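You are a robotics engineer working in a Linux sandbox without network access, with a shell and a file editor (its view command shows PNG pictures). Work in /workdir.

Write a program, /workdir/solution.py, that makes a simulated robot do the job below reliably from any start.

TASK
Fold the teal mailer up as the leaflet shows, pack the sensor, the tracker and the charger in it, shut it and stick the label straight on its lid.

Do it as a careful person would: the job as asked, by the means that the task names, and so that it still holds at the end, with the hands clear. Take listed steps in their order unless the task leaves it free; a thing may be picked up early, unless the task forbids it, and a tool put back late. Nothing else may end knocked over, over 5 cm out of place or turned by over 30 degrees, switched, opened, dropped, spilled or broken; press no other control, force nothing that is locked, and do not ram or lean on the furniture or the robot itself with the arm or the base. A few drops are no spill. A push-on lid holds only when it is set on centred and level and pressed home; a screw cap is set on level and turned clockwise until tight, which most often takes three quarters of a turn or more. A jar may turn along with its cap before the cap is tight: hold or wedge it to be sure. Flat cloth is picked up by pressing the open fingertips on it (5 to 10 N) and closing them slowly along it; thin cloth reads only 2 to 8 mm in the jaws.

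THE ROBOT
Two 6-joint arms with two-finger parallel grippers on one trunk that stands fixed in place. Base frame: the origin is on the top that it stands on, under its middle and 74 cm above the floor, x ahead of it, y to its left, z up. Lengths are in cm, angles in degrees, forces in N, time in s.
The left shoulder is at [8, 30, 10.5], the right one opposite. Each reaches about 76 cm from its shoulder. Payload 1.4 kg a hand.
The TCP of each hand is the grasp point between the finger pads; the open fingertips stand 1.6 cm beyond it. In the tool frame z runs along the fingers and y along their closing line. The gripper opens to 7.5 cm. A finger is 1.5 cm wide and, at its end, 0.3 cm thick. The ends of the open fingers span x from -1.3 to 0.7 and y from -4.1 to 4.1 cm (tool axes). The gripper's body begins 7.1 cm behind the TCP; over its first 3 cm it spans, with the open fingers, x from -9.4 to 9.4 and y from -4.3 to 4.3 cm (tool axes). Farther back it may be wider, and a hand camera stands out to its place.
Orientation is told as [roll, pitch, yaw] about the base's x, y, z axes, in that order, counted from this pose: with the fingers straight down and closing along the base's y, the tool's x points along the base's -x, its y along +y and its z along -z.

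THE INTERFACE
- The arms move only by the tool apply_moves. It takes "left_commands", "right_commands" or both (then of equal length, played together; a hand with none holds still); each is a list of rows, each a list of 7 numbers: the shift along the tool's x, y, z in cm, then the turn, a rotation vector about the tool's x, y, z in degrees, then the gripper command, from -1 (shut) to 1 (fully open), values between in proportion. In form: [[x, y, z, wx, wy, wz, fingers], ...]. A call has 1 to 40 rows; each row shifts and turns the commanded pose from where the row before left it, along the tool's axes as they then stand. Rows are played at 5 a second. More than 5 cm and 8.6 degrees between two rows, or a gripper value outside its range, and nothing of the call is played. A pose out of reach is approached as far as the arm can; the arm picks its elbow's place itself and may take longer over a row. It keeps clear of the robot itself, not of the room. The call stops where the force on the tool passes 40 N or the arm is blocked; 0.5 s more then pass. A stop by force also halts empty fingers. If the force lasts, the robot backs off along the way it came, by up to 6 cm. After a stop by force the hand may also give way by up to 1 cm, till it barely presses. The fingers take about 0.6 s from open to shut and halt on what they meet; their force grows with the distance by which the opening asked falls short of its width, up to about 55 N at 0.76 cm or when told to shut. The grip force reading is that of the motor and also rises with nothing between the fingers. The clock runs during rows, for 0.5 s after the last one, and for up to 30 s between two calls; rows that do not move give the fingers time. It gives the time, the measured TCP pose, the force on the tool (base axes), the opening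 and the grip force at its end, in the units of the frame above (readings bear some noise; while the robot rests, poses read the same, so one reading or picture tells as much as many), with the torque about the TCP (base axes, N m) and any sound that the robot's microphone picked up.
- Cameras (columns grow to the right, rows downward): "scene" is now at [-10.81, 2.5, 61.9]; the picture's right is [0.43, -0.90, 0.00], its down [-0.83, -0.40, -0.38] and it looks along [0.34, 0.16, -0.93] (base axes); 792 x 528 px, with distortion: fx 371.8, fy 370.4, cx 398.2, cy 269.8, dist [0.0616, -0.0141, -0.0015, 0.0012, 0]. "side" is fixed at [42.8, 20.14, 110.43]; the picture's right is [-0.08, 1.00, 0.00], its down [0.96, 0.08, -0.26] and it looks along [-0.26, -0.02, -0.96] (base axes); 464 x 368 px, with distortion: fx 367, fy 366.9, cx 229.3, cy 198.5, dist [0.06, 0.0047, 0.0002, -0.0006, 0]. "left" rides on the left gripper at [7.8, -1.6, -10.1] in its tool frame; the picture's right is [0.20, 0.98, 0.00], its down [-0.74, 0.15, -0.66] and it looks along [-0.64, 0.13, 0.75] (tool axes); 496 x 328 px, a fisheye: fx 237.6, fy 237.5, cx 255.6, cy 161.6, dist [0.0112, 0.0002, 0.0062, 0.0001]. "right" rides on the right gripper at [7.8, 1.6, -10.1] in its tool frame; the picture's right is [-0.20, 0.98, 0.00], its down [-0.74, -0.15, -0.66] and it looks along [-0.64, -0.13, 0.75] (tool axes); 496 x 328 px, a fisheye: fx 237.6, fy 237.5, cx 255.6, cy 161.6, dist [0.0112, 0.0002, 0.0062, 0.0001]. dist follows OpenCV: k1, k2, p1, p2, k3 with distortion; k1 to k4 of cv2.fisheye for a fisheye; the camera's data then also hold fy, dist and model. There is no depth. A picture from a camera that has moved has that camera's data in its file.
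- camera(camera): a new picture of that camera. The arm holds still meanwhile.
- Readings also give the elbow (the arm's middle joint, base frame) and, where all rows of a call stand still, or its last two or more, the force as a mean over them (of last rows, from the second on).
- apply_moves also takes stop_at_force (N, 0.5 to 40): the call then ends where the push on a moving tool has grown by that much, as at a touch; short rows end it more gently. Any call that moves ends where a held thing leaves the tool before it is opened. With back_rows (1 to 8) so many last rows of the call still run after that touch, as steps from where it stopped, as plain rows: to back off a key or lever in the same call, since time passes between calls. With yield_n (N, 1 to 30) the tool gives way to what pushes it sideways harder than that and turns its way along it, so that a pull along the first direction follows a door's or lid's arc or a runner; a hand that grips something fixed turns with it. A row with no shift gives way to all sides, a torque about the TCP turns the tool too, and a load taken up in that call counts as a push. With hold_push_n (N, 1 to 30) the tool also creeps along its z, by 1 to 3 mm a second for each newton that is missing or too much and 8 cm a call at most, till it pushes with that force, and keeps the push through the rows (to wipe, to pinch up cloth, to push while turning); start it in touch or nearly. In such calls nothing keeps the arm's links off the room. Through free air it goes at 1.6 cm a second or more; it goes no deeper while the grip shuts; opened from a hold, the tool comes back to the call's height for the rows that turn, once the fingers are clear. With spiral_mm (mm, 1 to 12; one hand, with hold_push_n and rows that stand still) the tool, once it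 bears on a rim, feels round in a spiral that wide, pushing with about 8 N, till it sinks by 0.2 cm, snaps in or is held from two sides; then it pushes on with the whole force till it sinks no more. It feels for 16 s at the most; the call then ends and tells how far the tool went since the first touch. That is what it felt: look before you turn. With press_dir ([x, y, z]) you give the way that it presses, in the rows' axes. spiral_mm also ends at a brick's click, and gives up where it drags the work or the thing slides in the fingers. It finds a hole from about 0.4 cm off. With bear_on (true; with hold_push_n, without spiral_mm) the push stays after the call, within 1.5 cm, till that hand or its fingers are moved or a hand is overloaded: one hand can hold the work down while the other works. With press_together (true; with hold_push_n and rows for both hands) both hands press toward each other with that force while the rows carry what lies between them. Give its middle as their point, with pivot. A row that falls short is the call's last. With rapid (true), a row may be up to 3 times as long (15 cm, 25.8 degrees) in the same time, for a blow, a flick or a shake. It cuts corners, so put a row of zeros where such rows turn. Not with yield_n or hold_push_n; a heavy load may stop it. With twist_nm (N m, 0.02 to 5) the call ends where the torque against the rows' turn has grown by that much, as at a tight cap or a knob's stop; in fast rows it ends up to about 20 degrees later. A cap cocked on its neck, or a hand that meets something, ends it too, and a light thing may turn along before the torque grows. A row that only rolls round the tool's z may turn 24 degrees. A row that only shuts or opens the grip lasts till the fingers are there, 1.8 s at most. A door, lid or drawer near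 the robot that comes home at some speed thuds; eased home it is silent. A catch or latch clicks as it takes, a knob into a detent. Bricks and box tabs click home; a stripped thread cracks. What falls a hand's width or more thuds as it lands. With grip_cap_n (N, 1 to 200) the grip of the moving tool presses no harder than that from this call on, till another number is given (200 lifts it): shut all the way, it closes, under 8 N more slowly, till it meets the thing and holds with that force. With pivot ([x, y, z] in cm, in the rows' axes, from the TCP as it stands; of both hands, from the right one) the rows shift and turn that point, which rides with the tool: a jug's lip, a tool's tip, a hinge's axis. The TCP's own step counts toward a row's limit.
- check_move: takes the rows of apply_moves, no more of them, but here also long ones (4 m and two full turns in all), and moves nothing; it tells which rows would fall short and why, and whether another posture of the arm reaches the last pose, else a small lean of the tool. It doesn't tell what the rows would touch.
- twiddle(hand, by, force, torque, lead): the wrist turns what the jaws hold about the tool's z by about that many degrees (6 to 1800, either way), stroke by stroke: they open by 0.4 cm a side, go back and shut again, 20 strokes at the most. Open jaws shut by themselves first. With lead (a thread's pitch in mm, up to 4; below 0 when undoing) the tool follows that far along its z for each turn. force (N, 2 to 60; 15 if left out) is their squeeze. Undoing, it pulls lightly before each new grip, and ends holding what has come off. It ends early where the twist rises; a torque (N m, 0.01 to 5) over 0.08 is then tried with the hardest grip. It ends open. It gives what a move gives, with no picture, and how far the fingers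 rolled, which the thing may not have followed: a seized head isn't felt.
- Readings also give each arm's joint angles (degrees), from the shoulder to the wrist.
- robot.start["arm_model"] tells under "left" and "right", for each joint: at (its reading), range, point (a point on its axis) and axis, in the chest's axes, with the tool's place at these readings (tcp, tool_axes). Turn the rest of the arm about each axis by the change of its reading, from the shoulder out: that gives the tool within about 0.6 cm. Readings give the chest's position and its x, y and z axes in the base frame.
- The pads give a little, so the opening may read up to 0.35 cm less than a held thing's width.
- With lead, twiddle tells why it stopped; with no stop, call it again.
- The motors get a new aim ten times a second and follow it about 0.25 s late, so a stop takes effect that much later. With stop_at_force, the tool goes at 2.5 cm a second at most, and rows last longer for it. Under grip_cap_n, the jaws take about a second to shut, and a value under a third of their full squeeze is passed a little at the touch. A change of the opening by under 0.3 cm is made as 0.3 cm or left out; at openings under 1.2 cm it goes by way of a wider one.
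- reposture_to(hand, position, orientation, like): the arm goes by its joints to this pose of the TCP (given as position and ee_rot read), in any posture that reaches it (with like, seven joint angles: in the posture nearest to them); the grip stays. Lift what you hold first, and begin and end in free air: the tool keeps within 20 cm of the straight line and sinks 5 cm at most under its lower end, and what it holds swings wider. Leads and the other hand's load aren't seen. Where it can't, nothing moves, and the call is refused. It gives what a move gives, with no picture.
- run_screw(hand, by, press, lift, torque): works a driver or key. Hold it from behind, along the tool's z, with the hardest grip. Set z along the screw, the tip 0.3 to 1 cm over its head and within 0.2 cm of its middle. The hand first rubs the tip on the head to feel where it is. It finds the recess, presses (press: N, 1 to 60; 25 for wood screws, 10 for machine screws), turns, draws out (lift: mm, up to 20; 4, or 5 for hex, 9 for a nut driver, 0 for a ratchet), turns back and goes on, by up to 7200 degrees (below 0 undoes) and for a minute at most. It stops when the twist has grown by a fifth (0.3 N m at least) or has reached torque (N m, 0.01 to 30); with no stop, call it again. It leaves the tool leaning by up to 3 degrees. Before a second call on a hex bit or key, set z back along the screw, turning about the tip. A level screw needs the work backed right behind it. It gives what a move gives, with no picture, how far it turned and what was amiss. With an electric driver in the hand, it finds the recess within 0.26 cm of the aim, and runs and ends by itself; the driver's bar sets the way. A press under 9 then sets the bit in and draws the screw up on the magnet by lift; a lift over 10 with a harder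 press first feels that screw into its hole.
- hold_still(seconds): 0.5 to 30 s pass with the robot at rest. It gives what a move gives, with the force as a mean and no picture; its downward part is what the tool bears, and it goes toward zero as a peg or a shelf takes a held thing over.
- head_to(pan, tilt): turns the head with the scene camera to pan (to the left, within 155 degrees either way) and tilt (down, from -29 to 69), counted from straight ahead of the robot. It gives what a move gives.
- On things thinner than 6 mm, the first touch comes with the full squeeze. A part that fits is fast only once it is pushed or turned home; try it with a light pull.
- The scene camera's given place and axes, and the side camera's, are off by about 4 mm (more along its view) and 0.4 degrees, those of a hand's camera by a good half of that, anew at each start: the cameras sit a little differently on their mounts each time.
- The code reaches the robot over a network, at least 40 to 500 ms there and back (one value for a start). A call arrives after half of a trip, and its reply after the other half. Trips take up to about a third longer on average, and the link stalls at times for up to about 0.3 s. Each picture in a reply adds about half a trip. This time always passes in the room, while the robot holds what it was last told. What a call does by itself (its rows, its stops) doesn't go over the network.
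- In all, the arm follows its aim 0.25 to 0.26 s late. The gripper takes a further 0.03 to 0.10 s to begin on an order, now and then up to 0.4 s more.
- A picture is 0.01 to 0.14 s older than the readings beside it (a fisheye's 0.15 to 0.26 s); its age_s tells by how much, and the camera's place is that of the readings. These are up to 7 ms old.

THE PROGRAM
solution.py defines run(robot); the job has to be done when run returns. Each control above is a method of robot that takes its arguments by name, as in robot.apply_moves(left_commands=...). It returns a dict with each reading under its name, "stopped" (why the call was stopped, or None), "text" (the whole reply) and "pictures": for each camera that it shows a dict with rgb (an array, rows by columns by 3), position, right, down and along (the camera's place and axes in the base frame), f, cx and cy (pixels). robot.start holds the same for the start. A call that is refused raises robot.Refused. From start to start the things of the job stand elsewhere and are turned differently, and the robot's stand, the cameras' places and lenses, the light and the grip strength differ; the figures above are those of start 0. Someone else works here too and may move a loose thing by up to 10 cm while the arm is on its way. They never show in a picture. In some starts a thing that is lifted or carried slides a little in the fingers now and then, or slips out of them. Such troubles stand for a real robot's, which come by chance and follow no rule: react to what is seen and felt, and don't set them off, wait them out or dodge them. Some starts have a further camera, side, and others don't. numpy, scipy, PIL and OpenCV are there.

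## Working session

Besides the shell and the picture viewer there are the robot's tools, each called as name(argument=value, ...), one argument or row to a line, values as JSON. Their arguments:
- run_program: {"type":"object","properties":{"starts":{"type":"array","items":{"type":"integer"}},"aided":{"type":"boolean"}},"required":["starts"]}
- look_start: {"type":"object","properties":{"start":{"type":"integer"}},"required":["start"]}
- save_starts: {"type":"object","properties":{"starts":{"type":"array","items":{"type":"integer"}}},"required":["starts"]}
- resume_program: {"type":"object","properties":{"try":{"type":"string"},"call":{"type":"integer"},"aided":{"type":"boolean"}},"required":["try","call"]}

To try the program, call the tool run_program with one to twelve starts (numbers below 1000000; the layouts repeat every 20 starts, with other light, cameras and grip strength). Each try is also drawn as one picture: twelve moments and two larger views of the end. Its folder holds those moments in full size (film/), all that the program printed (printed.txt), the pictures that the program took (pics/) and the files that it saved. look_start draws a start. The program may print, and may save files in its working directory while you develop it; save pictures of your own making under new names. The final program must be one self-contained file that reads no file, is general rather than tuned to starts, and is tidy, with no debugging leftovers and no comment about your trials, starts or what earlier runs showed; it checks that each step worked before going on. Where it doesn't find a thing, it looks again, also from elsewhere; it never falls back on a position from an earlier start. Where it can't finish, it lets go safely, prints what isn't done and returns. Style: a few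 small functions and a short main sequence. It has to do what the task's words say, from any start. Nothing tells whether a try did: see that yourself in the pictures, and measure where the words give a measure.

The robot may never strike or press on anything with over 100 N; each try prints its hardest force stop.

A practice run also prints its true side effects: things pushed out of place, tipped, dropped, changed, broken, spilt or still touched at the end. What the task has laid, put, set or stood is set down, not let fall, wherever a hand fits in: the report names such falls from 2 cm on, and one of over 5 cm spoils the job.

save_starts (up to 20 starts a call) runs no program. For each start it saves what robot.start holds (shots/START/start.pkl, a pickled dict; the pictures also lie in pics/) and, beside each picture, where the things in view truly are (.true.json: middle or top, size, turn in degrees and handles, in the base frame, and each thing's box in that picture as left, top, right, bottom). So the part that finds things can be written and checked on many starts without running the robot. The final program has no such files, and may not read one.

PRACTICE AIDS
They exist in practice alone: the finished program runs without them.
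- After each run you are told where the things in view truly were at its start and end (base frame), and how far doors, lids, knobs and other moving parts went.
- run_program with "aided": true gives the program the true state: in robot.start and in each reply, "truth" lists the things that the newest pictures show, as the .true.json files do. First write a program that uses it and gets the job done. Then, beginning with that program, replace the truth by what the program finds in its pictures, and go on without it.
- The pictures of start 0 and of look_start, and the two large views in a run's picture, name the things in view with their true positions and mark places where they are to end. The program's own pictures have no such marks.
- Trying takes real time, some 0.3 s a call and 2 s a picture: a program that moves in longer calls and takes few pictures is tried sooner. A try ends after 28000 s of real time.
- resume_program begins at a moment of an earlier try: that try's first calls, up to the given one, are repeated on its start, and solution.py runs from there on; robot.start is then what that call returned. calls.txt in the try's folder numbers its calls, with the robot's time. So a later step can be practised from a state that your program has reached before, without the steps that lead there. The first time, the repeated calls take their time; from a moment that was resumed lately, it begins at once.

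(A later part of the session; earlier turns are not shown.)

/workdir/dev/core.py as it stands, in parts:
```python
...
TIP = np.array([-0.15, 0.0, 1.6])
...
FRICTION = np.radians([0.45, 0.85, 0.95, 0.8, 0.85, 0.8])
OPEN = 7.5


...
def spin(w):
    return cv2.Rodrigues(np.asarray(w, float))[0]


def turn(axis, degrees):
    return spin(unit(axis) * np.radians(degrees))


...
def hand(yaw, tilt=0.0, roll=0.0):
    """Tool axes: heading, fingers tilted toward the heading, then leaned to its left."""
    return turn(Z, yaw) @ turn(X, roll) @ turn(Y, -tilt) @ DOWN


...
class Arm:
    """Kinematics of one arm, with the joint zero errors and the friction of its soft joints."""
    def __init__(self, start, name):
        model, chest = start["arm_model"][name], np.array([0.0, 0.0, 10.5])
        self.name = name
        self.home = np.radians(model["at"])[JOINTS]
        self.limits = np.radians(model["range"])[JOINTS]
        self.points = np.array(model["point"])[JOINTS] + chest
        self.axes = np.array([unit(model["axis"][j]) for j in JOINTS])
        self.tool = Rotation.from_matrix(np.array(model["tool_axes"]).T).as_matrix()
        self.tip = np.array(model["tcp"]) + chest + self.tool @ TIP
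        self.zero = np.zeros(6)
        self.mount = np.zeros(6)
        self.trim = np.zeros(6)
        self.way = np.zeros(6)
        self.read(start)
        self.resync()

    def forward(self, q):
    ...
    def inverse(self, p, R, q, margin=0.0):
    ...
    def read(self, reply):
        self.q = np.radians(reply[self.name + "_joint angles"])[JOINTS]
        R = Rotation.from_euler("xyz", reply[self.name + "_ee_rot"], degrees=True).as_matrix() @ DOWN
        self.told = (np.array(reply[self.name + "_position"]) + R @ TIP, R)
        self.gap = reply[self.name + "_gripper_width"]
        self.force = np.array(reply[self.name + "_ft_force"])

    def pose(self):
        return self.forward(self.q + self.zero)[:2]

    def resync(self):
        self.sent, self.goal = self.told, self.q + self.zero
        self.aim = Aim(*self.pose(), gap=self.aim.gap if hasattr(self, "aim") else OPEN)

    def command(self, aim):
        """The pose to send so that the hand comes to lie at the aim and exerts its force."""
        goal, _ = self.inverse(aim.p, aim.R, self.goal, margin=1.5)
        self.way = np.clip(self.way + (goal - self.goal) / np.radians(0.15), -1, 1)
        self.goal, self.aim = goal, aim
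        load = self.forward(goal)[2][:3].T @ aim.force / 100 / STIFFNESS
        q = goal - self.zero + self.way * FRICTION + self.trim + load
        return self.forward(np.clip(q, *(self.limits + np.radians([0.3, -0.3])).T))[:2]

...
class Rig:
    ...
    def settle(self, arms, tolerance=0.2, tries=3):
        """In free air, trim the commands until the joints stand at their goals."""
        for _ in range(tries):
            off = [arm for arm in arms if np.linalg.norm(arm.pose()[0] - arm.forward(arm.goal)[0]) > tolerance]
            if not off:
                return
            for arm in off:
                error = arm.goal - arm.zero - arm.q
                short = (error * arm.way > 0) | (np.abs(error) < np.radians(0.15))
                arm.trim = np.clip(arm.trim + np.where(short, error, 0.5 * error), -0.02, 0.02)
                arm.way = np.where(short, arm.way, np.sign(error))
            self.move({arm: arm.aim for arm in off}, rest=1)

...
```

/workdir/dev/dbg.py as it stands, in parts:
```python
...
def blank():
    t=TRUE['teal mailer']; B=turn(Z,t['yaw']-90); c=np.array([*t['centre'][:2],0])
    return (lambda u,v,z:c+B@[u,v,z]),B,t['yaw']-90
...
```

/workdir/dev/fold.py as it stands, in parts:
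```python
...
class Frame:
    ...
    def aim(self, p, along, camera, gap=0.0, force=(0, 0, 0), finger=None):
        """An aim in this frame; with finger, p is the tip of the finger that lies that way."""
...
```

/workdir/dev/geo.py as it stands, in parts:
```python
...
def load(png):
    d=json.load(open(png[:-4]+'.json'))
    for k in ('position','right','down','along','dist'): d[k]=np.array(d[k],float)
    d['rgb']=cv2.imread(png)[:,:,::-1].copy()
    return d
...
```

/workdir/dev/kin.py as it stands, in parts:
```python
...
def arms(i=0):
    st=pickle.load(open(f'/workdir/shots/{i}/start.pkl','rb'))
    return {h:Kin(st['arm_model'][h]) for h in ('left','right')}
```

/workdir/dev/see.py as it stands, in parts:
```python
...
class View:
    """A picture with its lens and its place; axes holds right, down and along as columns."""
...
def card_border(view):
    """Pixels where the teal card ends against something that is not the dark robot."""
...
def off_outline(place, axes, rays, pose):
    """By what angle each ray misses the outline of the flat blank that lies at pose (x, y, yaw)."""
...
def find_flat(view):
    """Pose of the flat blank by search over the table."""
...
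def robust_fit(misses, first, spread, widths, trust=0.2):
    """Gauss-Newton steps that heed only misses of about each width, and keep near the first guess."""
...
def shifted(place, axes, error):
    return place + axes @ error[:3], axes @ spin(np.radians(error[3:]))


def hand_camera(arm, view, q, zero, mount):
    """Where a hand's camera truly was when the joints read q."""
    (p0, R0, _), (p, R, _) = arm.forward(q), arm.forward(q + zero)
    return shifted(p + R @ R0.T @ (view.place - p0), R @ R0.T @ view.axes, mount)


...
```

```bash
cd /workdir/dev; cat > tm.py <<'E'
import pickle,sys,time
from see import *
np.set_printoptions(precision=2,suppress=True,linewidth=220)
ALL=pickle.load(open('allv.pkl','rb'))
def grav(arm,q):
    # rough gravity torque at joints
    R,t,pts,axs,frames=np.eye(3),np.zeros(3),[],[],[]
    for point,axis,angle in zip(arm.points,arm.axes,q-arm.home):
        pts.append(R@point+t); axs.append(R@axis); s=spin(axis*angle); t,R=t+R@(point-s@point),R@s
    tip=R@arm.tip+t; Rt=R@arm.tool
    m=[(1,1.47,(pts[1]+pts[2])/2),(2,.98,(pts[2]+pts[3])/2),(3,.47,(pts[3]+pts[4])/2),(4,.4,pts[5]),(5,.7,tip-Rt[:,2]*11+Rt[:,0]*.5)]
    return np.array([sum(np.dot(axs[j],np.cross((c-pts[j])/100,[0,0,-9.81*w])) for k,w,c in m if k>=j) for j in range(6)])
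groups={'zero':(6,4.),'mount':(6,.25),'base':(3,1.),'tilt':(2,1.),'gain':(6,3.),'sag':(6,1.),'link':(3,1.),'bigmount':(6,1.5)}
def model(arm,v,q,g,P):
    z=P['zero']+P.get('gain',np.zeros(6))*(q-arm.home)+P.get('sag',np.zeros(6))*g*[1,.2,.2,1,1,1]
    pl,ax=hand_camera(arm,v,q,np.radians(z),P['mount']+P.get('bigmount',0))
    if 'tilt' in P:
        T=spin(np.radians([*P['tilt'],0])); pl=arm.points[0]+T@(pl-arm.points[0]); ax=T@ax
    return pl+P.get('base',0),ax
for key,(arm,pose,rows) in ALL.items():
    print(key); rows=rows[:16]; G=[grav(arm,r[0]) for r in rows]
    for extra in ([],['base'],['tilt'],['gain'],['sag'],['bigmount'],['base','tilt'],['base','tilt','sag'],['base','gain']):
        names=['zero','mount']+extra; spread=np.concatenate([np.full(*groups[n]) for n in names]); cuts=np.cumsum([groups[n][0] for n in names])[:-1]
        def miss(x):
            P=dict(zip(names,np.split(x,cuts))); return np.concatenate([off_outline(*model(arm,v,q,g,P),r,pose) for (q,d,z,v,r,_),g in zip(rows,G)])
        x=robust_fit(miss,np.zeros(len(spread)),spread,np.geomspace(.08,.003,22)); m=miss(x)
        print('  ',extra,f'med {np.median(np.abs(m))*237:.2f} in {np.mean(np.abs(m)<.004):.2f}',*np.split(x,cuts))
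E
time python3 tm.py
```

```text
('../runs/016_start11/views.pkl', 'left')
   [] med 1.15 in 0.44 [ 1.05 -3.42  4.   -5.23 -0.15 -1.13] [-0.16  0.71 -0.1   0.26  0.36  0.36]
   ['base'] med 0.49 in 0.71 [-0.14  0.17 -0.94 -4.16 -0.01 -2.25] [ 0.02  0.39 -0.21  0.15  0.02  0.01] [-2.12 -0.04 -0.77]
   ['tilt'] med 0.92 in 0.51 [ 1.18 -5.9   4.29 -5.07 -0.93 -0.73] [ 0.03  0.56 -0.3  -0.09  0.31  0.26] [2.02 1.02]
   ['gain'] med 0.84 in 0.54 [ 0.38 -2.62  3.6  -4.45 -0.72 -2.57] [-0.17  0.27  0.2   0.15  0.18  0.22] [ 1.16  1.33 -0.93 -1.21 -1.81 -0.92]
   ['sag'] med 0.85 in 0.52 [ 0.7  -4.54  4.62 -4.2  -0.15 -1.42] [-0.27  0.19  0.25  0.33  0.28  0.33] [ 0.    1.66 -1.9   1.28  2.69  0.97]
   ['bigmount'] med 1.10 in 0.46 [ 1.2  -3.21  4.18 -5.5  -0.24 -0.79] [ 0.    0.01 -0.    0.02  0.01  0.02] [-0.17  0.92 -0.25  0.45  0.39  0.78]
   ['base', 'tilt'] med 0.45 in 0.73 [ 0.02  0.41 -0.5  -4.81 -0.43 -2.  ] [ 0.01  0.2  -0.26 -0.05 -0.01 -0.  ] [-2.09  0.09 -0.41] [ 0.64 -0.42]
   ['base', 'tilt', 'sag'] med 0.44 in 0.75 [-0.07  0.06  0.23 -4.74 -0.45 -2.06] [ 0.03 -0.03 -0.1  -0.04 -0.07 -0.06] [-1.98  0.05 -0.24] [ 0.59 -0.8 ] [ 0.    0.48 -0.58  0.58  0.8   0.45]
   ['base', 'gain'] med 0.48 in 0.71 [-0.1  -0.11 -0.89 -3.99 -0.07 -2.25] [ 0.02  0.26 -0.07  0.09  0.03  0.03] [-2.09  0.01 -0.7 ] [ 0.03 -0.29 -0.27 -0.36 -0.32 -0.02]
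('../runs/016_start11/views.pkl', 'right')
   [] med 0.72 in 0.60 [ 0.18 -0.25  1.92 -1.01  2.04  4.34] [ 0.16  0.47 -0.08  0.26 -0.06 -0.07]
   ['base'] med 0.64 in 0.65 [ 0.24 -0.69  0.79  0.65  2.22  4.42] [ 0.26  0.5  -0.26  0.04 -0.05 -0.1 ] [ 0.21  0.3  -0.93]
   ['tilt'] med 0.63 in 0.64 [ 0.17  0.09  1.4  -0.69  1.7   4.51] [ 0.05  0.25 -0.18 -0.04  0.14  0.12] [-0.49 -0.86]
   ['gain'] med 0.64 in 0.64 [ 0.2  -0.11  0.93 -0.17  2.13  4.52] [ 0.28  0.12  0.02 -0.1  -0.12 -0.17] [-0.02 -1.28 -0.63 -0.65 -0.41  0.25]
   ['sag'] med 0.63 in 0.65 [ 0.18  0.54 -0.29  0.15  2.16  4.37] [ 0.29  0.    0.07  0.11 -0.14 -0.19] [ 0.   -0.25  0.63  0.44  0.88 -0.24]
   ['bigmount'] med 0.69 in 0.61 [ 0.05 -0.55  2.35 -1.29  1.87  3.91] [ 0.02  0.02  0.    0.02 -0.    0.  ] [ 0.2   0.59 -0.03  0.54 -0.31  0.14]
   ['base', 'tilt'] med 0.59 in 0.68 [ 0.34 -0.39  0.77  0.35  1.88  4.61] [ 0.15  0.28 -0.29 -0.21  0.08  0.04] [ 0.2   0.17 -0.59] [-0.53 -0.66]
   ['base', 'tilt', 'sag'] med 0.51 in 0.71 [ 0.34 -0.16  0.84  0.14  1.96  4.66] [ 0.15 -0.05 -0.04 -0.1   0.09  0.06] [ 0.29  0.23 -0.23] [ 0.22 -1.09] [0.   0.32 0.08 0.77 1.33 0.92]
   ['base', 'gain'] med 0.60 in 0.65 [-0.11 -0.77  0.3   1.16  2.21  4.5 ] [ 0.3   0.23 -0.03 -0.08 -0.06 -0.11] [ 0.21  0.32 -0.86] [ 0.3  -0.31 -0.36 -0.8  -0.35  0.2 ]
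('../runs/016_start14/views.pkl', 'left')
   [] med 0.49 in 0.71 [ 0.13 -0.19  0.8  -0.72  1.21 -1.53] [ 0.06  0.07 -0.18  0.19 -0.16 -0.14]
   ['base'] med 0.46 in 0.74 [ 0.44 -0.45  0.66 -0.2   1.17 -1.3 ] [-0.09  0.36 -0.34  0.23 -0.03  0.01] [ 0.36  0.02 -0.43]
   ['tilt'] med 0.47 in 0.72 [ 0.17  0.53  0.79 -0.89  1.15 -1.53] [ 0.04  0.09 -0.24  0.14 -0.16 -0.15] [-0.08 -0.54]
   ['gain'] med 0.46 in 0.73 [ 0.13 -1.16  1.07 -0.7   1.37 -1.13] [ 0.07  0.03 -0.17  0.1  -0.12 -0.12] [ 0.41 -1.46 -0.52 -0.48  0.05  0.2 ]
   ['sag'] med 0.46 in 0.75 [ 0.16 -0.27  0.38 -0.59  1.22 -1.51] [ 0.12 -0.01 -0.08  0.26 -0.19 -0.18] [ 0.   -0.21  0.26  0.59  0.18 -0.42]
   ['bigmount'] med 0.49 in 0.71 [ 0.12 -0.39  1.04 -0.85  1.16 -1.26] [ 0.01  0.   -0.    0.   -0.01  0.  ] [ 0.19  0.12 -0.18  0.25 -0.39  0.  ]
   ['base', 'tilt'] med 0.45 in 0.74 [ 0.55 -0.27  0.85 -0.47  0.97 -1.19] [-0.07  0.3  -0.38  0.16 -0.04 -0.01] [ 0.38  0.08 -0.31] [ 0.26 -0.26]
   ['base', 'tilt', 'sag'] med 0.40 in 0.77 [ 0.32 -0.77  1.1  -0.43  1.04 -1.36] [ 0.06  0.01 -0.11  0.21 -0.17 -0.16] [ 0.36  0.03 -0.08] [ 0.12 -0.44] [ 0.    0.31 -0.12  0.69  0.71  0.33]
   ['base', 'gain'] med 0.41 in 0.74 [ 0.33 -0.93 -0.04  0.68  1.18 -1.21] [ 0.02  0.15 -0.1   0.16 -0.11 -0.1 ] [ 0.3   0.04 -0.63] [-0.02 -0.3  -0.19 -0.74 -0.26  0.13]
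('../runs/016_start14/views.pkl', 'right')
   [] med 0.69 in 0.60 [-1.62  0.54  1.25  0.43 -1.86  0.18] [-0.19  0.37 -0.57  0.31  0.24  0.26]
   ['base'] med 0.54 in 0.70 [-0.58  0.22  0.04  1.9  -2.01  1.19] [ 0.05  0.43 -0.68  0.26 -0.14 -0.13] [ 0.71 -0.29 -0.8 ]
   ['tilt'] med 0.62 in 0.62 [-1.69 -0.09  1.01  0.73 -2.26  0.22] [-0.27  0.25 -0.6   0.19  0.31  0.34] [-0.87 -0.21]
   ['gain'] med 0.61 in 0.63 [-1.78  0.58  0.16  1.53 -2.01  0.26] [-0.11  0.06 -0.38  0.13  0.07  0.09] [ 0.08 -0.75 -0.05 -0.06 -0.76  0.21]
   ['sag'] med 0.60 in 0.66 [-1.72  1.15 -0.11  1.6  -1.81  0.17] [-0.08 -0.08 -0.39  0.32  0.15  0.15] [ 0.   -0.26 -0.12  0.53  1.2   0.43]
   ['bigmount'] med 0.66 in 0.59 [-1.63  0.46  1.4   0.31 -1.87  0.12] [-0.01  0.02 -0.01  0.01  0.01  0.01] [-0.19  0.43 -0.56  0.44  0.22  0.34]
   ['base', 'tilt'] med 0.50 in 0.73 [-0.67 -0.15  0.12  1.86 -2.27  1.15] [-0.05  0.31 -0.7   0.11 -0.01  0.01] [ 0.69 -0.26 -0.65] [-0.65 -0.27]
   ['base', 'tilt', 'sag'] med 0.45 in 0.76 [-0.65  0.23  0.3   1.57 -2.2   1.21] [-0.05 -0.05 -0.42  0.28  0.02  0.03] [ 0.79 -0.24 -0.23] [ 0.15 -0.79] [ 0.    0.31 -0.05  0.68  1.43  0.3 ]
   ['base', 'gain'] med 0.49 in 0.70 [-0.83 -0.14  0.    2.28 -2.09  1.2 ] [ 0.04  0.17 -0.38  0.12 -0.15 -0.14] [ 0.78 -0.21 -0.67] [ 0.16 -0.13 -0.32 -0.76 -0.66  0.19]
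real	1m8.479s
user	1m41.219s
sys	0m0.110s
```

```bash
cd /workdir/dev
python3 - <<'E'
import re
s=open('tm.py').read()
s=s[:s.index("groups=")]+'''
groups={'zero':[.4,.4,.4,4,4,4],'mount':[.22]*3+[.25]*3,'base':[.4]*3,'tilt':[.5]*2,'sag':[1.]*6,'lash':[.3]*6}
def model(arm,v,q,g,P):
    z=P['zero']+P.get('sag',np.zeros(6))*g*[1,.2,.2,1,1,1]+P.get('lash',np.zeros(6))*np.tanh(g/.04)
    pl,ax=hand_camera(arm,v,q,np.radians(z),P['mount'])
    if 'tilt' in P:
        T=spin(np.radians([*P['tilt'],0])); pl=arm.points[0]+T@(pl-arm.points[0]); ax=T@ax
    tcp=lambda f:f[0]-f[1]@TIP
    return pl+P.get('base',0)+tcp(arm.forward(arm.home))-tcp(arm.forward(arm.home+np.radians(P['zero']))),ax
for key,(arm,pose,rows) in ALL.items():
    print(key); rows=rows[:16]; G=[grav(arm,r[0]) for r in rows]
    print(np.array(G).min(0),np.array(G).max(0))
    for extra in (['base'],['base','sag'],['base','lash'],['base','sag','lash'],['base','sag','tilt']):
        names=['zero','mount']+extra; spread=np.concatenate([groups[n] for n in names]); cuts=np.cumsum([len(groups[n]) for n in names])[:-1]
        def miss(x):
            P=dict(zip(names,np.split(x,cuts))); return np.concatenate([off_outline(*model(arm,v,q,g,P),r,pose) for (q,d,z,v,r,_),g in zip(rows,G)])
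        x=robust_fit(miss,np.zeros(len(spread)),spread,np.geomspace(.08,.003,22)); m=miss(x)
        print('  ',extra,f'med {np.median(np.abs(m))*237:.2f} in {np.mean(np.abs(m)<.004):.2f}',*np.split(x,cuts))
'''
open('tm.py','w').write(s)
E
OMP_NUM_THREADS=1 python3 tm.py
```

```text
('../runs/016_start11/views.pkl', 'left')
[ 0.    1.83  4.72 -0.35 -0.27 -0.11] [0.   5.04 5.65 0.55 0.06 0.11]
   ['base'] med 0.50 in 0.71 [-0.13 -0.02 -0.48 -4.51 -0.02 -2.27] [ 0.1   0.36 -0.18  0.18 -0.03 -0.04] [-0.04  0.17 -0.72]
   ['base', 'sag'] med 0.49 in 0.71 [-0.09 -0.17 -0.26 -4.29  0.02 -2.21] [0.03 0.12 0.01 0.19 0.01 0.02] [-0.16  0.21 -0.53] [ 0.    0.12 -0.44  0.53  0.71 -0.12]
   ['base', 'lash'] med 0.47 in 0.73 [-0.17 -0.02 -0.25 -5.02  0.   -2.32] [ 0.09  0.15 -0.07  0.2  -0.06 -0.06] [-0.02  0.2  -0.44] [ 0.    0.14 -0.03  0.16  0.02  0.03]
   ['base', 'sag', 'lash'] med 0.45 in 0.72 [-0.14 -0.02 -0.08 -4.85  0.06 -2.26] [ 0.03  0.08 -0.02  0.17 -0.02  0.  ] [-0.09  0.21 -0.48] [ 0.   -0.05 -0.37  0.14  0.74 -0.14] [ 0.    0.15  0.09  0.14 -0.04  0.02]
   ['base', 'sag', 'tilt'] med 0.44 in 0.75 [-0.05 -0.1  -0.05 -4.73 -0.41 -2.06] [ 0.05 -0.03 -0.06  0.   -0.06 -0.06] [ 0.    0.12 -0.45] [ 0.    0.42 -0.31  0.53  0.74  0.37] [ 0.58 -0.57]
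('../runs/016_start11/views.pkl', 'right')
[ 0.    4.86  4.97 -0.11 -0.26 -0.08] [0.   8.79 5.52 0.45 0.15 0.1 ]
   ['base'] med 0.64 in 0.65 [ 0.26 -0.52  0.23  1.09  2.26  4.5 ] [ 0.28  0.45 -0.26 -0.01 -0.03 -0.1 ] [-0.35  0.1  -0.76]
   ['base', 'sag'] med 0.60 in 0.66 [ 0.14 -0.23 -0.14  0.87  2.24  4.37] [ 0.3   0.1  -0.03  0.03 -0.07 -0.16] [-0.18  0.01 -0.29] [ 0.   -0.07  0.3   0.52  0.83  0.14]
   ['base', 'lash'] med 0.66 in 0.64 [ 0.3  -0.42  0.02  1.04  2.23  4.53] [ 0.29  0.38 -0.17  0.02 -0.06 -0.14] [-0.23  0.08 -0.61] [ 0.   -0.05  0.18  0.08  0.    0.04]
   ['base', 'sag', 'lash'] med 0.54 in 0.70 [ 0.1  -0.28 -0.16  0.92  2.27  4.33] [ 0.26  0.2  -0.09  0.06 -0.08 -0.15] [-0.26 -0.02 -0.41] [ 0.   -0.04  0.18  1.03  1.67  0.1 ] [ 0.   -0.02  0.05 -0.13 -0.17  0.01]
   ['base', 'sag', 'tilt'] med 0.54 in 0.71 [ 0.25 -0.11  0.03  0.33  1.99  4.57] [ 0.15 -0.05 -0.03 -0.09  0.09  0.05] [ 0.06  0.13 -0.19] [0.   0.23 0.61 0.6  1.21 0.86] [ 0.09 -0.91]
('../runs/016_start14/views.pkl', 'left')
[ 0.    1.89  4.73 -0.34 -0.27 -0.1 ] [0.   5.04 5.64 0.55 0.06 0.1 ]
   ['base'] med 0.46 in 0.73 [ 0.39 -0.26  0.29  0.02  1.2  -1.34] [-0.12  0.3  -0.31  0.21 -0.02  0.04] [ 0.18  0.24 -0.42]
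   ['base', 'sag'] med 0.43 in 0.75 [ 0.33 -0.48  0.22 -0.19  1.22 -1.37] [ 0.02  0.06 -0.12  0.24 -0.11 -0.09] [ 0.21  0.28 -0.03] [ 0.   -0.07  0.26  0.51  0.35 -0.02]
   ['base', 'lash'] med 0.40 in 0.78 [ 0.3  -0.29  0.49 -0.59  1.24 -1.44] [ 0.02  0.1  -0.19  0.17 -0.14 -0.1 ] [ 0.24  0.26 -0.19] [ 0.   -0.09  0.27  0.18  0.    0.07]
   ['base', 'sag', 'lash'] med 0.38 in 0.77 [ 0.35 -0.24  0.43 -0.72  1.26 -1.36] [ 0.02  0.01 -0.11  0.21 -0.13 -0.09] [ 0.35  0.26 -0.02] [ 0.   -0.17  0.33  0.11  0.55 -0.02] [ 0.   -0.13  0.18  0.16 -0.03  0.03]
   ['base', 'sag', 'tilt'] med 0.41 in 0.76 [ 0.29 -0.26  0.2  -0.23  1.16 -1.39] [ 0.06 -0.02 -0.09  0.21 -0.17 -0.14] [ 0.26  0.29 -0.09] [0.   0.2  0.34 0.59 0.75 0.09] [-0.05 -0.54]
('../runs/016_start14/views.pkl', 'right')
[ 0.    4.85  4.98 -0.1  -0.26 -0.08] [0.   8.82 5.51 0.44 0.14 0.1 ]
   ['base'] med 0.54 in 0.70 [-0.46  0.18 -0.    1.96 -2.04  1.29] [ 0.07  0.41 -0.66  0.27 -0.18 -0.18] [-0.02  0.08 -0.71]
   ['base', 'sag'] med 0.50 in 0.72 [-0.59 -0.07 -0.06  1.92 -2.    1.16] [ 0.06  0.08 -0.45  0.29 -0.17 -0.17] [ 0.02  0.07 -0.19] [0.   0.1  0.09 0.49 1.11 0.02]
   ['base', 'lash'] med 0.56 in 0.70 [-0.48  0.06 -0.03  1.94 -2.02  1.26] [ 0.07  0.22 -0.55  0.22 -0.18 -0.18] [ 0.02  0.09 -0.39] [0.   0.15 0.05 0.06 0.09 0.03]
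   ['base', 'sag', 'lash'] med 0.47 in 0.73 [-0.61 -0.1  -0.05  1.9  -2.01  1.16] [ 0.05  0.11 -0.45  0.36 -0.18 -0.18] [ 0.    0.03 -0.21] [0.   0.11 0.04 0.66 1.79 0.13] [ 0.    0.01  0.01 -0.04 -0.12 -0.04]
   ['base', 'sag', 'tilt'] med 0.45 in 0.75 [-0.56  0.03 -0.04  1.67 -2.2   1.27] [-0.05 -0.05 -0.42  0.26 -0.01  0.01] [ 0.16  0.14 -0.1 ] [0.   0.33 0.21 0.63 1.33 0.31] [ 0.03 -0.69]
```

```bash
cd /workdir/dev; python3 - <<'E'
s=open('core.py').read()
s=s.replace("""OPEN = 7.5
""","""SAG = np.radians([0, 0.014, 0.01, 0.04, 0.075, 0.02])
OPEN = 7.5
""")
s=s.replace("""        self.zero = np.zeros(6)
        self.mount = np.zeros(6)
""","""        self.zero, self.mount, self.base = np.zeros(6), np.zeros(6), np.zeros(3)
""")
s=s.replace("""    def pose(self):
        return self.forward(self.q + self.zero)[:2]

    def resync(self):
        self.sent, self.goal = self.told, self.q + self.zero
""","""    def sag(self, q):
        \"\"\"How far the weight of the hand bends each joint beyond what its motor reads.\"\"\"
        _, R, jacobian = self.forward(q)
        return -SAG * (jacobian[2] + np.cross(-11 * R[:, 2], Z) @ jacobian[3:] / 15)

    def bent(self):
        return self.q + self.zero + self.sag(self.q)

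    def pose(self):
        p, R, _ = self.forward(self.bent())
        return p + self.base, R

    def solve(self, aim, margin=1.5):
        return self.inverse(aim.p - self.base, aim.R, self.goal, margin)

    def resync(self):
        self.sent, self.goal = self.told, self.bent()
""")
s=s.replace("goal, _ = self.inverse(aim.p, aim.R, self.goal, margin=1.5)","goal, _ = self.solve(aim)")
s=s.replace("q = goal - self.zero + self.way","q = goal - self.zero - self.sag(goal) + self.way")
s=s.replace("np.linalg.norm(arm.pose()[0] - arm.forward(arm.goal)[0]) > tolerance","np.linalg.norm(arm.forward(arm.bent())[0] - arm.forward(arm.goal)[0]) > tolerance")
s=s.replace("error = arm.goal - arm.zero - arm.q","error = arm.goal - arm.bent()")
open('core.py','w').write(s)
s=open('see.py').read()
s=s[:s.index("def hand_camera")]+'''def adjust(arm, errors):
    """Take on an arm's errors: joint zeros, camera mount and what is left of its base's shift."""
    arm.zero, arm.mount = np.radians(errors[:6]), errors[6:12]
    (p0, R0, _), (p, R, _) = arm.forward(arm.home), arm.forward(arm.home + arm.zero)
    arm.base = errors[12:] + (p0 - R0 @ TIP) - (p - R @ TIP)


def hand_camera(arm, view, q):
    """Where a hand's camera truly was when the joints read q."""
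    (p0, R0, _), (p, R, _) = arm.forward(q), arm.forward(q + arm.zero + arm.sag(q))
    return shifted(p + arm.base + R @ R0.T @ (view.place - p0), R @ R0.T @ view.axes, arm.mount)


def calibrate(arms, scene, shots, pose):
    """Fit the errors of both arms and of the scene camera to pictures of the flat blank."""
    rays = [view.rays(card_border(view)) for view in [scene] + [view for _, view, _ in shots]]
    spread = np.r_[[9.0] * 3, [0.35] * 6, ([0.3] * 3 + [3.0] * 3 + [0.2] * 6 + [0.2] * 3) * 2]

    def misses(x):
        for arm, errors in zip(arms, x[9:].reshape(2, -1)):
            adjust(arm, errors)
        cameras = [shifted(scene.place, scene.axes, x[3:9])] + [hand_camera(*shot) for shot in shots]
        return np.concatenate([off_outline(*camera, r, x[:3]) for camera, r in zip(cameras, rays)])

    x = robust_fit(misses, np.r_[pose, np.zeros(36)], spread, np.geomspace(0.07, 0.003, 24))
    return x, misses(x)
'''
open('see.py','w').write(s)
E
cat > tc.py <<'E'
import pickle,sys,time,glob
from see import *
np.set_printoptions(precision=2,suppress=True,linewidth=220)
TEST=[[(np.array([x,y,z]),hand(yw,t,r)) for x,y,z,yw,t,r in L] for L in ([(33,12,3,-90,45,-25),(25,10,1,-60,20,0),(27,5,5,-45,30,20),(15,45,7,60,20,0)],[(25,0,3,90,35,0),(25,-15,1,0,10,0),(30,-5,5,60,45,-20),(10,-13,1,60,5,0)])]
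def tips(arms,pose,true):
    out=[]
    for arm,T in zip(arms,TEST):
        for p,R in T:
            z=arm.zero; arm.zero=np.zeros(6); q,_=arm.inverse(p,R,arm.home); arm.zero=z; arm.q=q; P=arm.pose()[0]
            out.append((P-[pose[0],pose[1],0])@turn(Z,pose[2])@turn(Z,true[2]).T+[true[0],true[1],0])
    return np.array(out)
for f in sorted(glob.glob(sys.argv[1])):
    st,data,T=pickle.load(open(f,'rb')); arms=[Arm(st,'left'),Arm(st,'right')]
    a=T['teal mailer right inner wall']['centre']; b=T['teal mailer left inner wall']['centre']; t=T['teal mailer']
    true=[*t['centre'][:2],np.degrees(np.arctan2(b[0]-a[0],a[1]-b[1]))]
    scene=View(data[0][1]); pose=find_flat(scene); ref=None
    allshots=[(arms[n=='right'],View(p),q) for n,p,q in data[1:]]
    for sel in eval(sys.argv[2]):
        t1=time.time(); shots=[allshots[2*k+j] for k in sel for j in (0,1)]
        x,m=calibrate(arms,scene,shots,pose); P=tips(arms,x,true)
        print(f[8:-10],list(sel)[:6],'pose err',x[:3]-true,'cam',x[3:9],f'{time.time()-t1:.1f}s med',(np.median(np.abs(m))*237).round(2),'in',np.mean(np.abs(m)<.006).round(2))
        if ref is None: ref=P; print('   L',x[9:15],x[15:21],x[21:24],'\n   R',x[24:30],x[30:36],x[36:])
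        else: print('     tip diff',np.linalg.norm(P-ref,axis=1),'z',(P-ref)[:,2])
E
OMP_NUM_THREADS=1 python3 tc.py '../runs/016*/views.pkl' '[range(16),[0,3,10,14],[2,7,12],[1,5]]' & OMP_NUM_THREADS=1 python3 tc.py '../runs/015*/views.pkl' '[[0,1,2,3,5],[0,2,5]]' > /tmp/o2; wait; cat /tmp/o2
```

```text
016_start11 [0, 1, 2, 3, 4, 5] pose err [ 0.08 -0.2   0.08] cam [-0.17  0.11 -0.1  -0.19 -0.18  0.14] 14.2s med 0.55 in 0.8
   L [-0.12 -0.38 -0.53 -4.67 -0.01 -2.16] [0.1  0.05 0.02 0.24 0.03 0.01] [ 0.12  0.02 -0.06] 
   R [ 0.3  -0.85  0.05  0.98  2.3   4.45] [ 0.29  0.13 -0.09 -0.   -0.04 -0.1 ] [-0.09 -0.07 -0.1 ]
016_start11 [0, 3, 10, 14] pose err [ 0.12 -0.08  0.44] cam [-0.18  0.08 -0.08 -0.16 -0.21 -0.11] 4.0s med 0.41 in 0.83
     tip diff [0.21 0.14 0.15 0.07 0.39 0.39 0.45 0.56] z [-0.08 -0.03 -0.03  0.    0.34  0.36  0.45  0.4 ]
016_start11 [2, 7, 12] pose err [ 0.07 -0.12  0.14] cam [-0.2   0.12 -0.1  -0.19 -0.2   0.1 ] 3.1s med 0.28 in 0.86
     tip diff [0.21 0.16 0.16 0.19 0.18 0.19 0.21 0.25] z [-0.03  0.08  0.08  0.12  0.14  0.19  0.19  0.23]
016_start11 [1, 5] pose err [ 0.21 -0.1   0.79] cam [-0.14  0.03 -0.04 -0.11 -0.18 -0.34] 2.2s med 0.36 in 0.84
     tip diff [0.2  0.08 0.15 0.28 0.36 0.66 0.48 0.67] z [-0.09  0.01  0.06  0.02  0.22  0.3   0.29  0.37]
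016_start14 [0, 1, 2, 3, 4, 5] pose err [-0.17 -0.18  0.38] cam [ 0.26  0.28 -0.61 -0.13  0.14 -0.16] 13.7s med 0.48 in 0.82
   L [ 0.13 -0.53  0.09 -0.1   1.2  -1.22] [-0.09  0.   -0.07  0.29 -0.01  0.05] [0.05 0.18 0.16] 
   R [-0.22 -0.31 -0.12  1.87 -1.99  1.14] [ 0.04  0.13 -0.48  0.3  -0.16 -0.15] [ 0.12 -0.02 -0.06]
016_start14 [0, 3, 10, 14] pose err [-0.21 -0.17  0.42] cam [ 0.26  0.3  -0.61 -0.14  0.14 -0.19] 3.6s med 0.39 in 0.85
     tip diff [0.12 0.09 0.12 0.06 0.21 0.18 0.24 0.2 ] z [-0.12 -0.06 -0.08  0.02  0.18  0.17  0.23  0.17]
016_start14 [2, 7, 12] pose err [-0.01 -0.19  0.24] cam [ 0.25  0.22 -0.58 -0.08  0.14 -0.07] 2.9s med 0.35 in 0.84
     tip diff [0.3  0.26 0.29 0.46 0.21 0.26 0.27 0.26] z [-0.11  0.04  0.05  0.12  0.19  0.24  0.25  0.24]
016_start14 [1, 5] pose err [-0.08 -0.11  0.16] cam [ 0.21  0.25 -0.6  -0.12  0.1  -0.03] 2.0s med 0.32 in 0.84
     tip diff [0.25 0.16 0.15 0.34 0.38 0.33 0.38 0.39] z [-0.24 -0.14 -0.11 -0.07  0.19  0.22  0.24  0.23]
015_start11 [0, 1, 2, 3, 5] pose err [ 0.45 -0.23 -0.22] cam [-0.2  -0.05  0.05 -0.07 -0.17  0.33] 4.7s med 0.48 in 0.8
   L [-0.45 -0.12 -0.21 -4.94  0.59 -2.93] [ 0.36  0.14 -0.08 -0.24  0.05 -0.04] [ 0.09 -0.03 -0.18] 
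   R [ 0.07 -0.53  0.11  1.01  2.09  4.15] [-0.07 -0.09 -0.02 -0.12 -0.2  -0.14] [-0.09 -0.03  0.08]
015_start11 [0, 2, 5] pose err [ 0.2  -0.14  0.02] cam [-0.21  0.05 -0.04 -0.15 -0.2   0.18] 3.0s med 0.36 in 0.85
     tip diff [0.22 0.21 0.19 0.5  0.25 0.2  0.25 0.17] z [ 0.16  0.15  0.14  0.14 -0.08 -0.06 -0.08 -0.04]
015_start12 [0, 1, 2, 3, 5] pose err [-0.04 -0.29  0.07] cam [ 0.08  0.32 -0.27 -0.36  0.05 -0.11] 4.8s med 0.52 in 0.82
   L [-0.44 -0.2   0.09  0.97 -1.41  0.44] [ 0.08  0.25 -0.18 -0.09  0.21  0.14] [ 0.05 -0.15  0.08] 
   R [-0.57 -0.33  0.19  2.72 -2.94 -1.98] [ 0.14 -0.18  0.17  0.1  -0.4  -0.4 ] [ 0.07  0.18 -0.22]
015_start12 [0, 2, 5] pose err [ 0.07 -0.26 -0.4 ] cam [ 0.02  0.29 -0.24 -0.39  0.02  0.16] 3.1s med 0.44 in 0.81
     tip diff [0.14 0.07 0.1  0.4  0.15 0.15 0.14 0.14] z [-0.03  0.05  0.08  0.07 -0.01 -0.    0.09  0.01]
015_start19 [0, 1, 2, 3, 5] pose err [-0.15 -0.22  0.24] cam [ 0.05 -0.12 -0.03  0.11  0.01 -0.09] 4.7s med 0.36 in 0.92
   L [ 0.03 -0.28  0.01  1.31  0.32 -3.33] [ 0.08  0.11  0.15 -0.11  0.12  0.1 ] [-0.    0.05 -0.12] 
   R [-0.05 -0.53  0.06  2.94  0.67 -1.67] [ 0.33 -0.04  0.09 -0.   -0.2  -0.28] [-0.03 -0.01  0.19]
015_start19 [0, 2, 5] pose err [-0.02 -0.25  0.1 ] cam [ 0.04 -0.17  0.01  0.15  0.03  0.  ] 3.0s med 0.31 in 0.9
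     tip diff [0.2  0.24 0.31 0.41 0.24 0.15 0.21 0.16] z [-0.01  0.13  0.17  0.15 -0.12 -0.09 -0.09 -0.08]
015_start7 [0, 1, 2, 3, 5] pose err [ 0.13  0.18 -0.27] cam [-0.02  0.25  0.3  -0.36  0.08 -0.08] 4.5s med 0.36 in 0.89
   L [-0.48  0.04  0.08 -3.27 -2.51 -4.14] [ 0.2   0.02 -0.33  0.1   0.2   0.16] [ 0.21  0.1  -0.  ] 
   R [-0.07 -0.31  0.07 -3.15  2.65 -2.74] [ 0.3   0.11 -0.18  0.02 -0.09 -0.2 ] [-0.16 -0.09  0.1 ]
015_start7 [0, 2, 5] pose err [ 0.08  0.26 -0.55] cam [-0.08  0.3   0.28 -0.41  0.04  0.11] 3.0s med 0.28 in 0.88
     tip diff [0.1  0.2  0.23 0.2  0.11 0.24 0.12 0.26] z [ 0.03  0.08  0.14  0.07 -0.03 -0.   -0.02  0.  ]
```

```bash
cd /workdir/dev; sed -i 's/SAG = np.radians(\[0, 0.014, 0.01,/SAG = np.radians([0, 0.003, 0.008,/' core.py; cat mt.py t2.py t4.py off.py; echo ------; sed -n '/^def run/,$p' ../runs/014_start11/solution.py | head -120; sed -n '/^def views/,$p' ../runs/015_start11/solution.py
```

```text
from mock import *
from fold import *
np.set_printoptions(precision=2,suppress=True,linewidth=200)
class T:
    def __init__(s,*a,**k):
        s.M=Mock(*a,**k); s.rig=Rig(s.M); s.S=[]
    def box(s,side=1):
        p,B=s.M.pose(); return Frame(p[0],p[1],np.degrees(np.arctan2(B[1,0],B[0,0])),side)
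    def go(s,paths,tag='',snap=True,**k):
        s.rig.move(paths,**k); s.M.report(tag)
        for a in paths:
            p,R,_=a.forward(a.goal); e=np.linalg.norm(p-a.aim.p); r=np.degrees(np.linalg.norm(turn_of(R@a.aim.R.T)))
            if e>.1 or r>1: print('      IK',a.name,round(e,1),round(r),np.degrees(a.goal).round())
        if snap: s.S.append(s.M.snap())
    def film(s,pick=None,**k): s.M.film('/workdir/view/m.png',[s.S[i] for i in pick] if pick else s.S,**k)
from mt import *
s=int(sys.argv[1]); wall=float(sys.argv[2]); ear=float(sys.argv[3])
t=T(25,10 if s<0 else 6,-30*s,angles={'front':wall,'back':wall,'fear':ear,'bear':ear,'lid':-35}); rig=t.rig
Wk,H=(rig.left,rig.right) if s>0 else (rig.right,rig.left); b=t.box(s)
h=b.aim((0,-5,.3),way(90,62),-Y,gap=4.5)
def w(v,z,dip,gap=0,f=(0,0,0),u=1.0,lean=0):
    return b.aim((u,v,z),way(-90,dip)+[-lean,0,0],-X,gap,f,finger=-Y)
t.go({H:[h.but(by=(5,0,11)),h.but(by=9*Z),h.but(by=2*Z)],Wk:[w(27,6,50,u=3),w(25,-2.5,38,u=3)]},'near')
t.go({H:[h,h.but(force=-15*Z)],Wk:[w(21,-2.5,38,u=3)]},'hold',speed=6)
t.go({Wk:[w(20.5,1,38,u=3),w(19,4,42,u=2),w(16.5,7,52),w(13,9,65)]},'up',speed=8)
t.go({Wk:[w(10,9,80,u=-.3),w(7.5,8.5,90,2,u=-.7,lean=0)]},'push',speed=6)
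t.go({Wk:[w(5.8,7.8,90,5,u=-.7,lean=0),w(5,6.5,90,7.5,u=-.7,lean=0)]},'over',speed=5)
t.go({Wk:[w(5,4.8,90,7.5,u=-.7,lean=0),w(5.6,3.3,90,6,u=-.7,lean=0)]},'down',speed=4)
t.go({Wk:[w(7,2.2,90,3.6,u=-.7,lean=0),w(8.2,2,90,2,u=-.7,lean=0)]},'sq',speed=3,rest=2)
t.go({Wk:[w(9.2,2,90,.6,u=-.7,lean=0)]},'sq2',speed=3,rest=2)
if len(sys.argv)>4: t.film(views=((-30*s,15),),centre=(28,10+3*s,7),scale=10)
from mt import *
yaw,vh,vp,lean,dip=map(float,sys.argv[1:6])
t=T(27,-1,yaw,angles={'front':90,'fear':-20}); rig=t.rig; L,R=rig.left,rig.right
b=t.box(-1)
def push(th,r,v,beta,dip,lean,f=0,off=.5,down=0):
    a,be,d,l=np.radians([th,beta,dip,lean]); r1=np.array([-np.cos(a),0,np.sin(a)]); n=np.array([np.sin(a),0,np.cos(a)])
    r2=np.array([-np.cos(be),0,np.sin(be)]); n2=np.array([np.sin(be),0,np.cos(be)])
    return b.aim(np.array([-5.65,v,.15])+r*r1-off*n,np.cos(l)*(-np.cos(d)*Y-np.sin(d)*r2)+np.sin(l)*n2,np.sin(d)*Y-np.cos(d)*r2,0,f*n-down*r1)
h=b.aim((2.8,vh,.3),way(90,80)-.08*X,-Y)
t.go({R:[h.but(by=(0,0,10)),h.but(by=2*Z)],L:[push(0,11,20,0,22,-12,off=-5),push(0,11,17,0,22,-12,off=2.5)]},'near',snap=False)
t.go({R:[h,h.but(force=-20*Z)]},'hold',speed=8,snap=False)
t.go({L:[push(0,10,10,0,22,-12,off=2.5)]},'in',speed=8)
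t.go({L:[push(0,9.5,9,0,22,-12,1),push(15,9,8,15,22,0,1),push(30,8,7,30,24,12,1.5)]},'30',speed=8)
t.go({L:[push(45,7,6.5,45,28,22,1.5),push(60,6,vp,60,32,lean-6,2),push(75,5.4,vp,75,36,lean-2,2.5),push(90,5.2,vp,90,dip,lean,3)]},'90',speed=8)
t.go({L:[push(105,5.2,vp,90,dip,lean,4,down=1),push(120,5.2,vp,90,dip,lean,5,off=.3,down=1)]},'120',speed=8)
t.go({L:[push(135,5.2,vp,90,dip,lean,8,off=.2,down=2),push(146,5.2,vp,90,dip,lean,14,off=.2,down=3)]},'150',speed=4)
t.M.hold_still(8)
t.go({L:[push(a,5.2,vp,90,dip,lean,f) for a,f in((130,3),(105,1),(90,0))]+[push(90,5.2,vp,90,dip,lean,0,off=4)]},'back',speed=8)
t.go({L:[push(90,5.2,17,90,dip,10,off=7).but(by=2*Z)]},'rel',speed=8)
if len(sys.argv)>6: t.film(views=((75,20),),centre=(30,2,7),scale=7)
import pickle,sys
sys.path.insert(0,'/workdir/dev')
from core import *
np.set_printoptions(precision=2,suppress=True,linewidth=200)
ST=pickle.load(open('/workdir/shots/11/start.pkl','rb'))
L,R=Arm(ST,'left'),Arm(ST,'right')
def ik(arm,p,Rm):
    p=np.asarray(p,float); best=None
    base=arm.points[0]; hd=np.arctan2(*(p-base)[1::-1])
    for j6 in (0,-1.2,1.2):
        q=arm.home.copy(); q[0]=np.clip(hd,*arm.limits[0]); q[5]=j6
        q,e=arm.inverse(p,Rm,q,margin=2)
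        if best is None or e<best[1]-1e-3: best=(q,e)
    return np.degrees(best[0]).round(0),round(best[1],2)
------
def run(robot):
    n=11 if [t for t in robot.start['truth'] if t['name']=='teal mailer'][0]['centre'][0]>25 else 14
    rig,L,R=setup(robot,n); W,B,yaw=blank()
    def press(arm,p,Rm,gap=7.5,f=15):
        a=Aim(p,Rm,gap)
        rig.move({arm:[arm.aim.but(force=0*Z),arm.aim.but(by=3*Z,force=0*Z),a.but(by=3*Z)]}); rig.move({arm:[a,a.but(force=-f*Z)]},speed=6)
    press(R,W(-4,-2,0.3),hand(yaw+90,15),f=4)
    rig.move({R:R.aim.but(by=(3 if n==11 else 5,0,0),force=(2,0,-4))},speed=3); show(rig,R); angles(rig)
    W,B,yaw=blank()
    press(R,W(-6,-1,0.3),hand(yaw+90,35),f=20)
    Hl=hand(yaw-90,45,-25); H2=hand(yaw-90,32,-32)
    def arc(a,r,f=0,fr=0,H=Hl,off=0.55):
        a=np.radians(a); rad=B@[np.cos(a),0,np.sin(a)]; tan=B@[-np.sin(a),0,np.cos(a)]
        return Aim(W(5.65,3,0.3)+r*rad-off*tan,H,force=f*tan-fr*rad)
    rig.move({L:[arc(0,8.5,off=-4),arc(-10,8)]})
    rig.move({L:[arc(-10,6.4),arc(0,6.4,1,3),arc(10,6.4,3,3),arc(20,6.2,4,2),arc(30,5.8,4,1),arc(45,5.3,4),arc(60,5.2,4),arc(75,5.2,5),arc(90,5.2,5),arc(105,5.2,6,off=.4),arc(120,5.2,6,off=.4)]},speed=6,rest=1); show(rig,L); angles(rig)
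    back=lambda:rig.move({L:[arc(a,5.2,f) for a,f in((105,3),(90,2),(70,0),(50,0))]},speed=10)
    go=lambda:rig.move({L:[arc(70,5.2,2),arc(90,5.2,4),arc(105,5.2,5,off=.4),arc(120,5.2,6,off=.4)]},speed=8,rest=1)
    if n==11:
        back(); angles(rig)
        go(); angles(rig); robot.hold_still(seconds=12); angles(rig); back(); angles(rig)
        for _ in range(3): go(); back()
        angles(rig)
        rig.move({L:[L.aim.but(by=(2,0,8))],R:[R.aim.but(force=0*Z),R.aim.but(by=(0,-5,10),force=0*Z)]})
        angles(rig); W,B,yaw=blank()
        press(L,W(0,0,0.3),hand(yaw-90,20),f=15)
        H=hand(yaw,10,22)
        def side(a,r,f=0,fr=0):
            a=np.radians(a); rad=B@[0,-np.cos(a),np.sin(a)]; tan=B@[0,np.sin(a),np.cos(a)]
            return Aim(W(0,-9.82,0)+r*rad+3.75*H[:,1]+0.12*Z,H,7.5,force=f*tan-fr*rad)
        rig.move({R:[side(0,14.5).but(by=10*Z),side(0,14.5).but(by=2*Z)]})
        rig.move({R:[side(0,14.5),side(0,14.5,-4)]},speed=5); show(rig,R)
        rig.move({R:[side(0,13.2,-4,1),side(0,13.2,-4,5)]},speed=2,rest=1); show(rig,R); angles(rig); rig.picture('right')
        for a in (4,12,25,40):
            rig.move({R:[side(a,13.2,a/20,4)]},speed=4,rest=1); show(rig,R); angles(rig)
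        rig.picture('right'); rig.picture('side')
        rig.move({R:[side(40,16)]},speed=6,rest=1); angles(rig)
    else:
        for a,f in ((130,8),(138,13),(146,17),(155,20),(165,22),(172,24)):
            rig.move({L:[arc(a,5.3,f,-f/6,H=H2,off=.3)]},speed=4,rest=1); show(rig,L); angles(rig)
        rig.picture('side'); rig.picture('right')
        rig.move({L:[arc(a,5.3,f) for a,f in((160,8),(140,4),(120,2),(105,1),(90,0),(70,0))]},speed=8); angles(rig)
        rig.move({L:[L.aim.but(by=(2,0,8))],R:[R.aim.but(force=0*Z),R.aim.but(by=(0,-15,10),force=0*Z)]})
        angles(rig); W,B,yaw=blank()
        g=Aim(W(5.9,0,3.2),hand(yaw-90,0),4)
        rig.move({L:[g.but(by=6*Z),g,g.but(gap=0)]},rest=4); show(rig,L); angles(rig)
        g=L.aim
        rig.move({L:[g.but(by=3*Z)]},speed=5,rest=1); show(rig,L); angles(rig); rig.picture('side')
        rig.move({L:[g.but(by=(2,-2,0.2),R=turn(Z,-yaw)@g.R)]},speed=5,rest=1); show(rig,L); angles(rig)
def views(job):
    job.robot.head_to(pan=0,tilt=69)
    data=[('scene',job.picture('scene'),None)]
    for pair in VIEWS:
        job.move({arm:Aim(p,hand(*h)) for arm,(p,h) in zip((job.left,job.right),pair)},rest=2)
        data+=[(arm.name,job.picture(arm.name),arm.q) for arm in (job.left,job.right)]
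    pickle.dump((job.robot.start,data,TRUE),open('views.pkl','wb'))
    print(os.getcwd(),os.path.exists('/workdir/dev/core.py'))
STEPS=[views]; LAST=9
```

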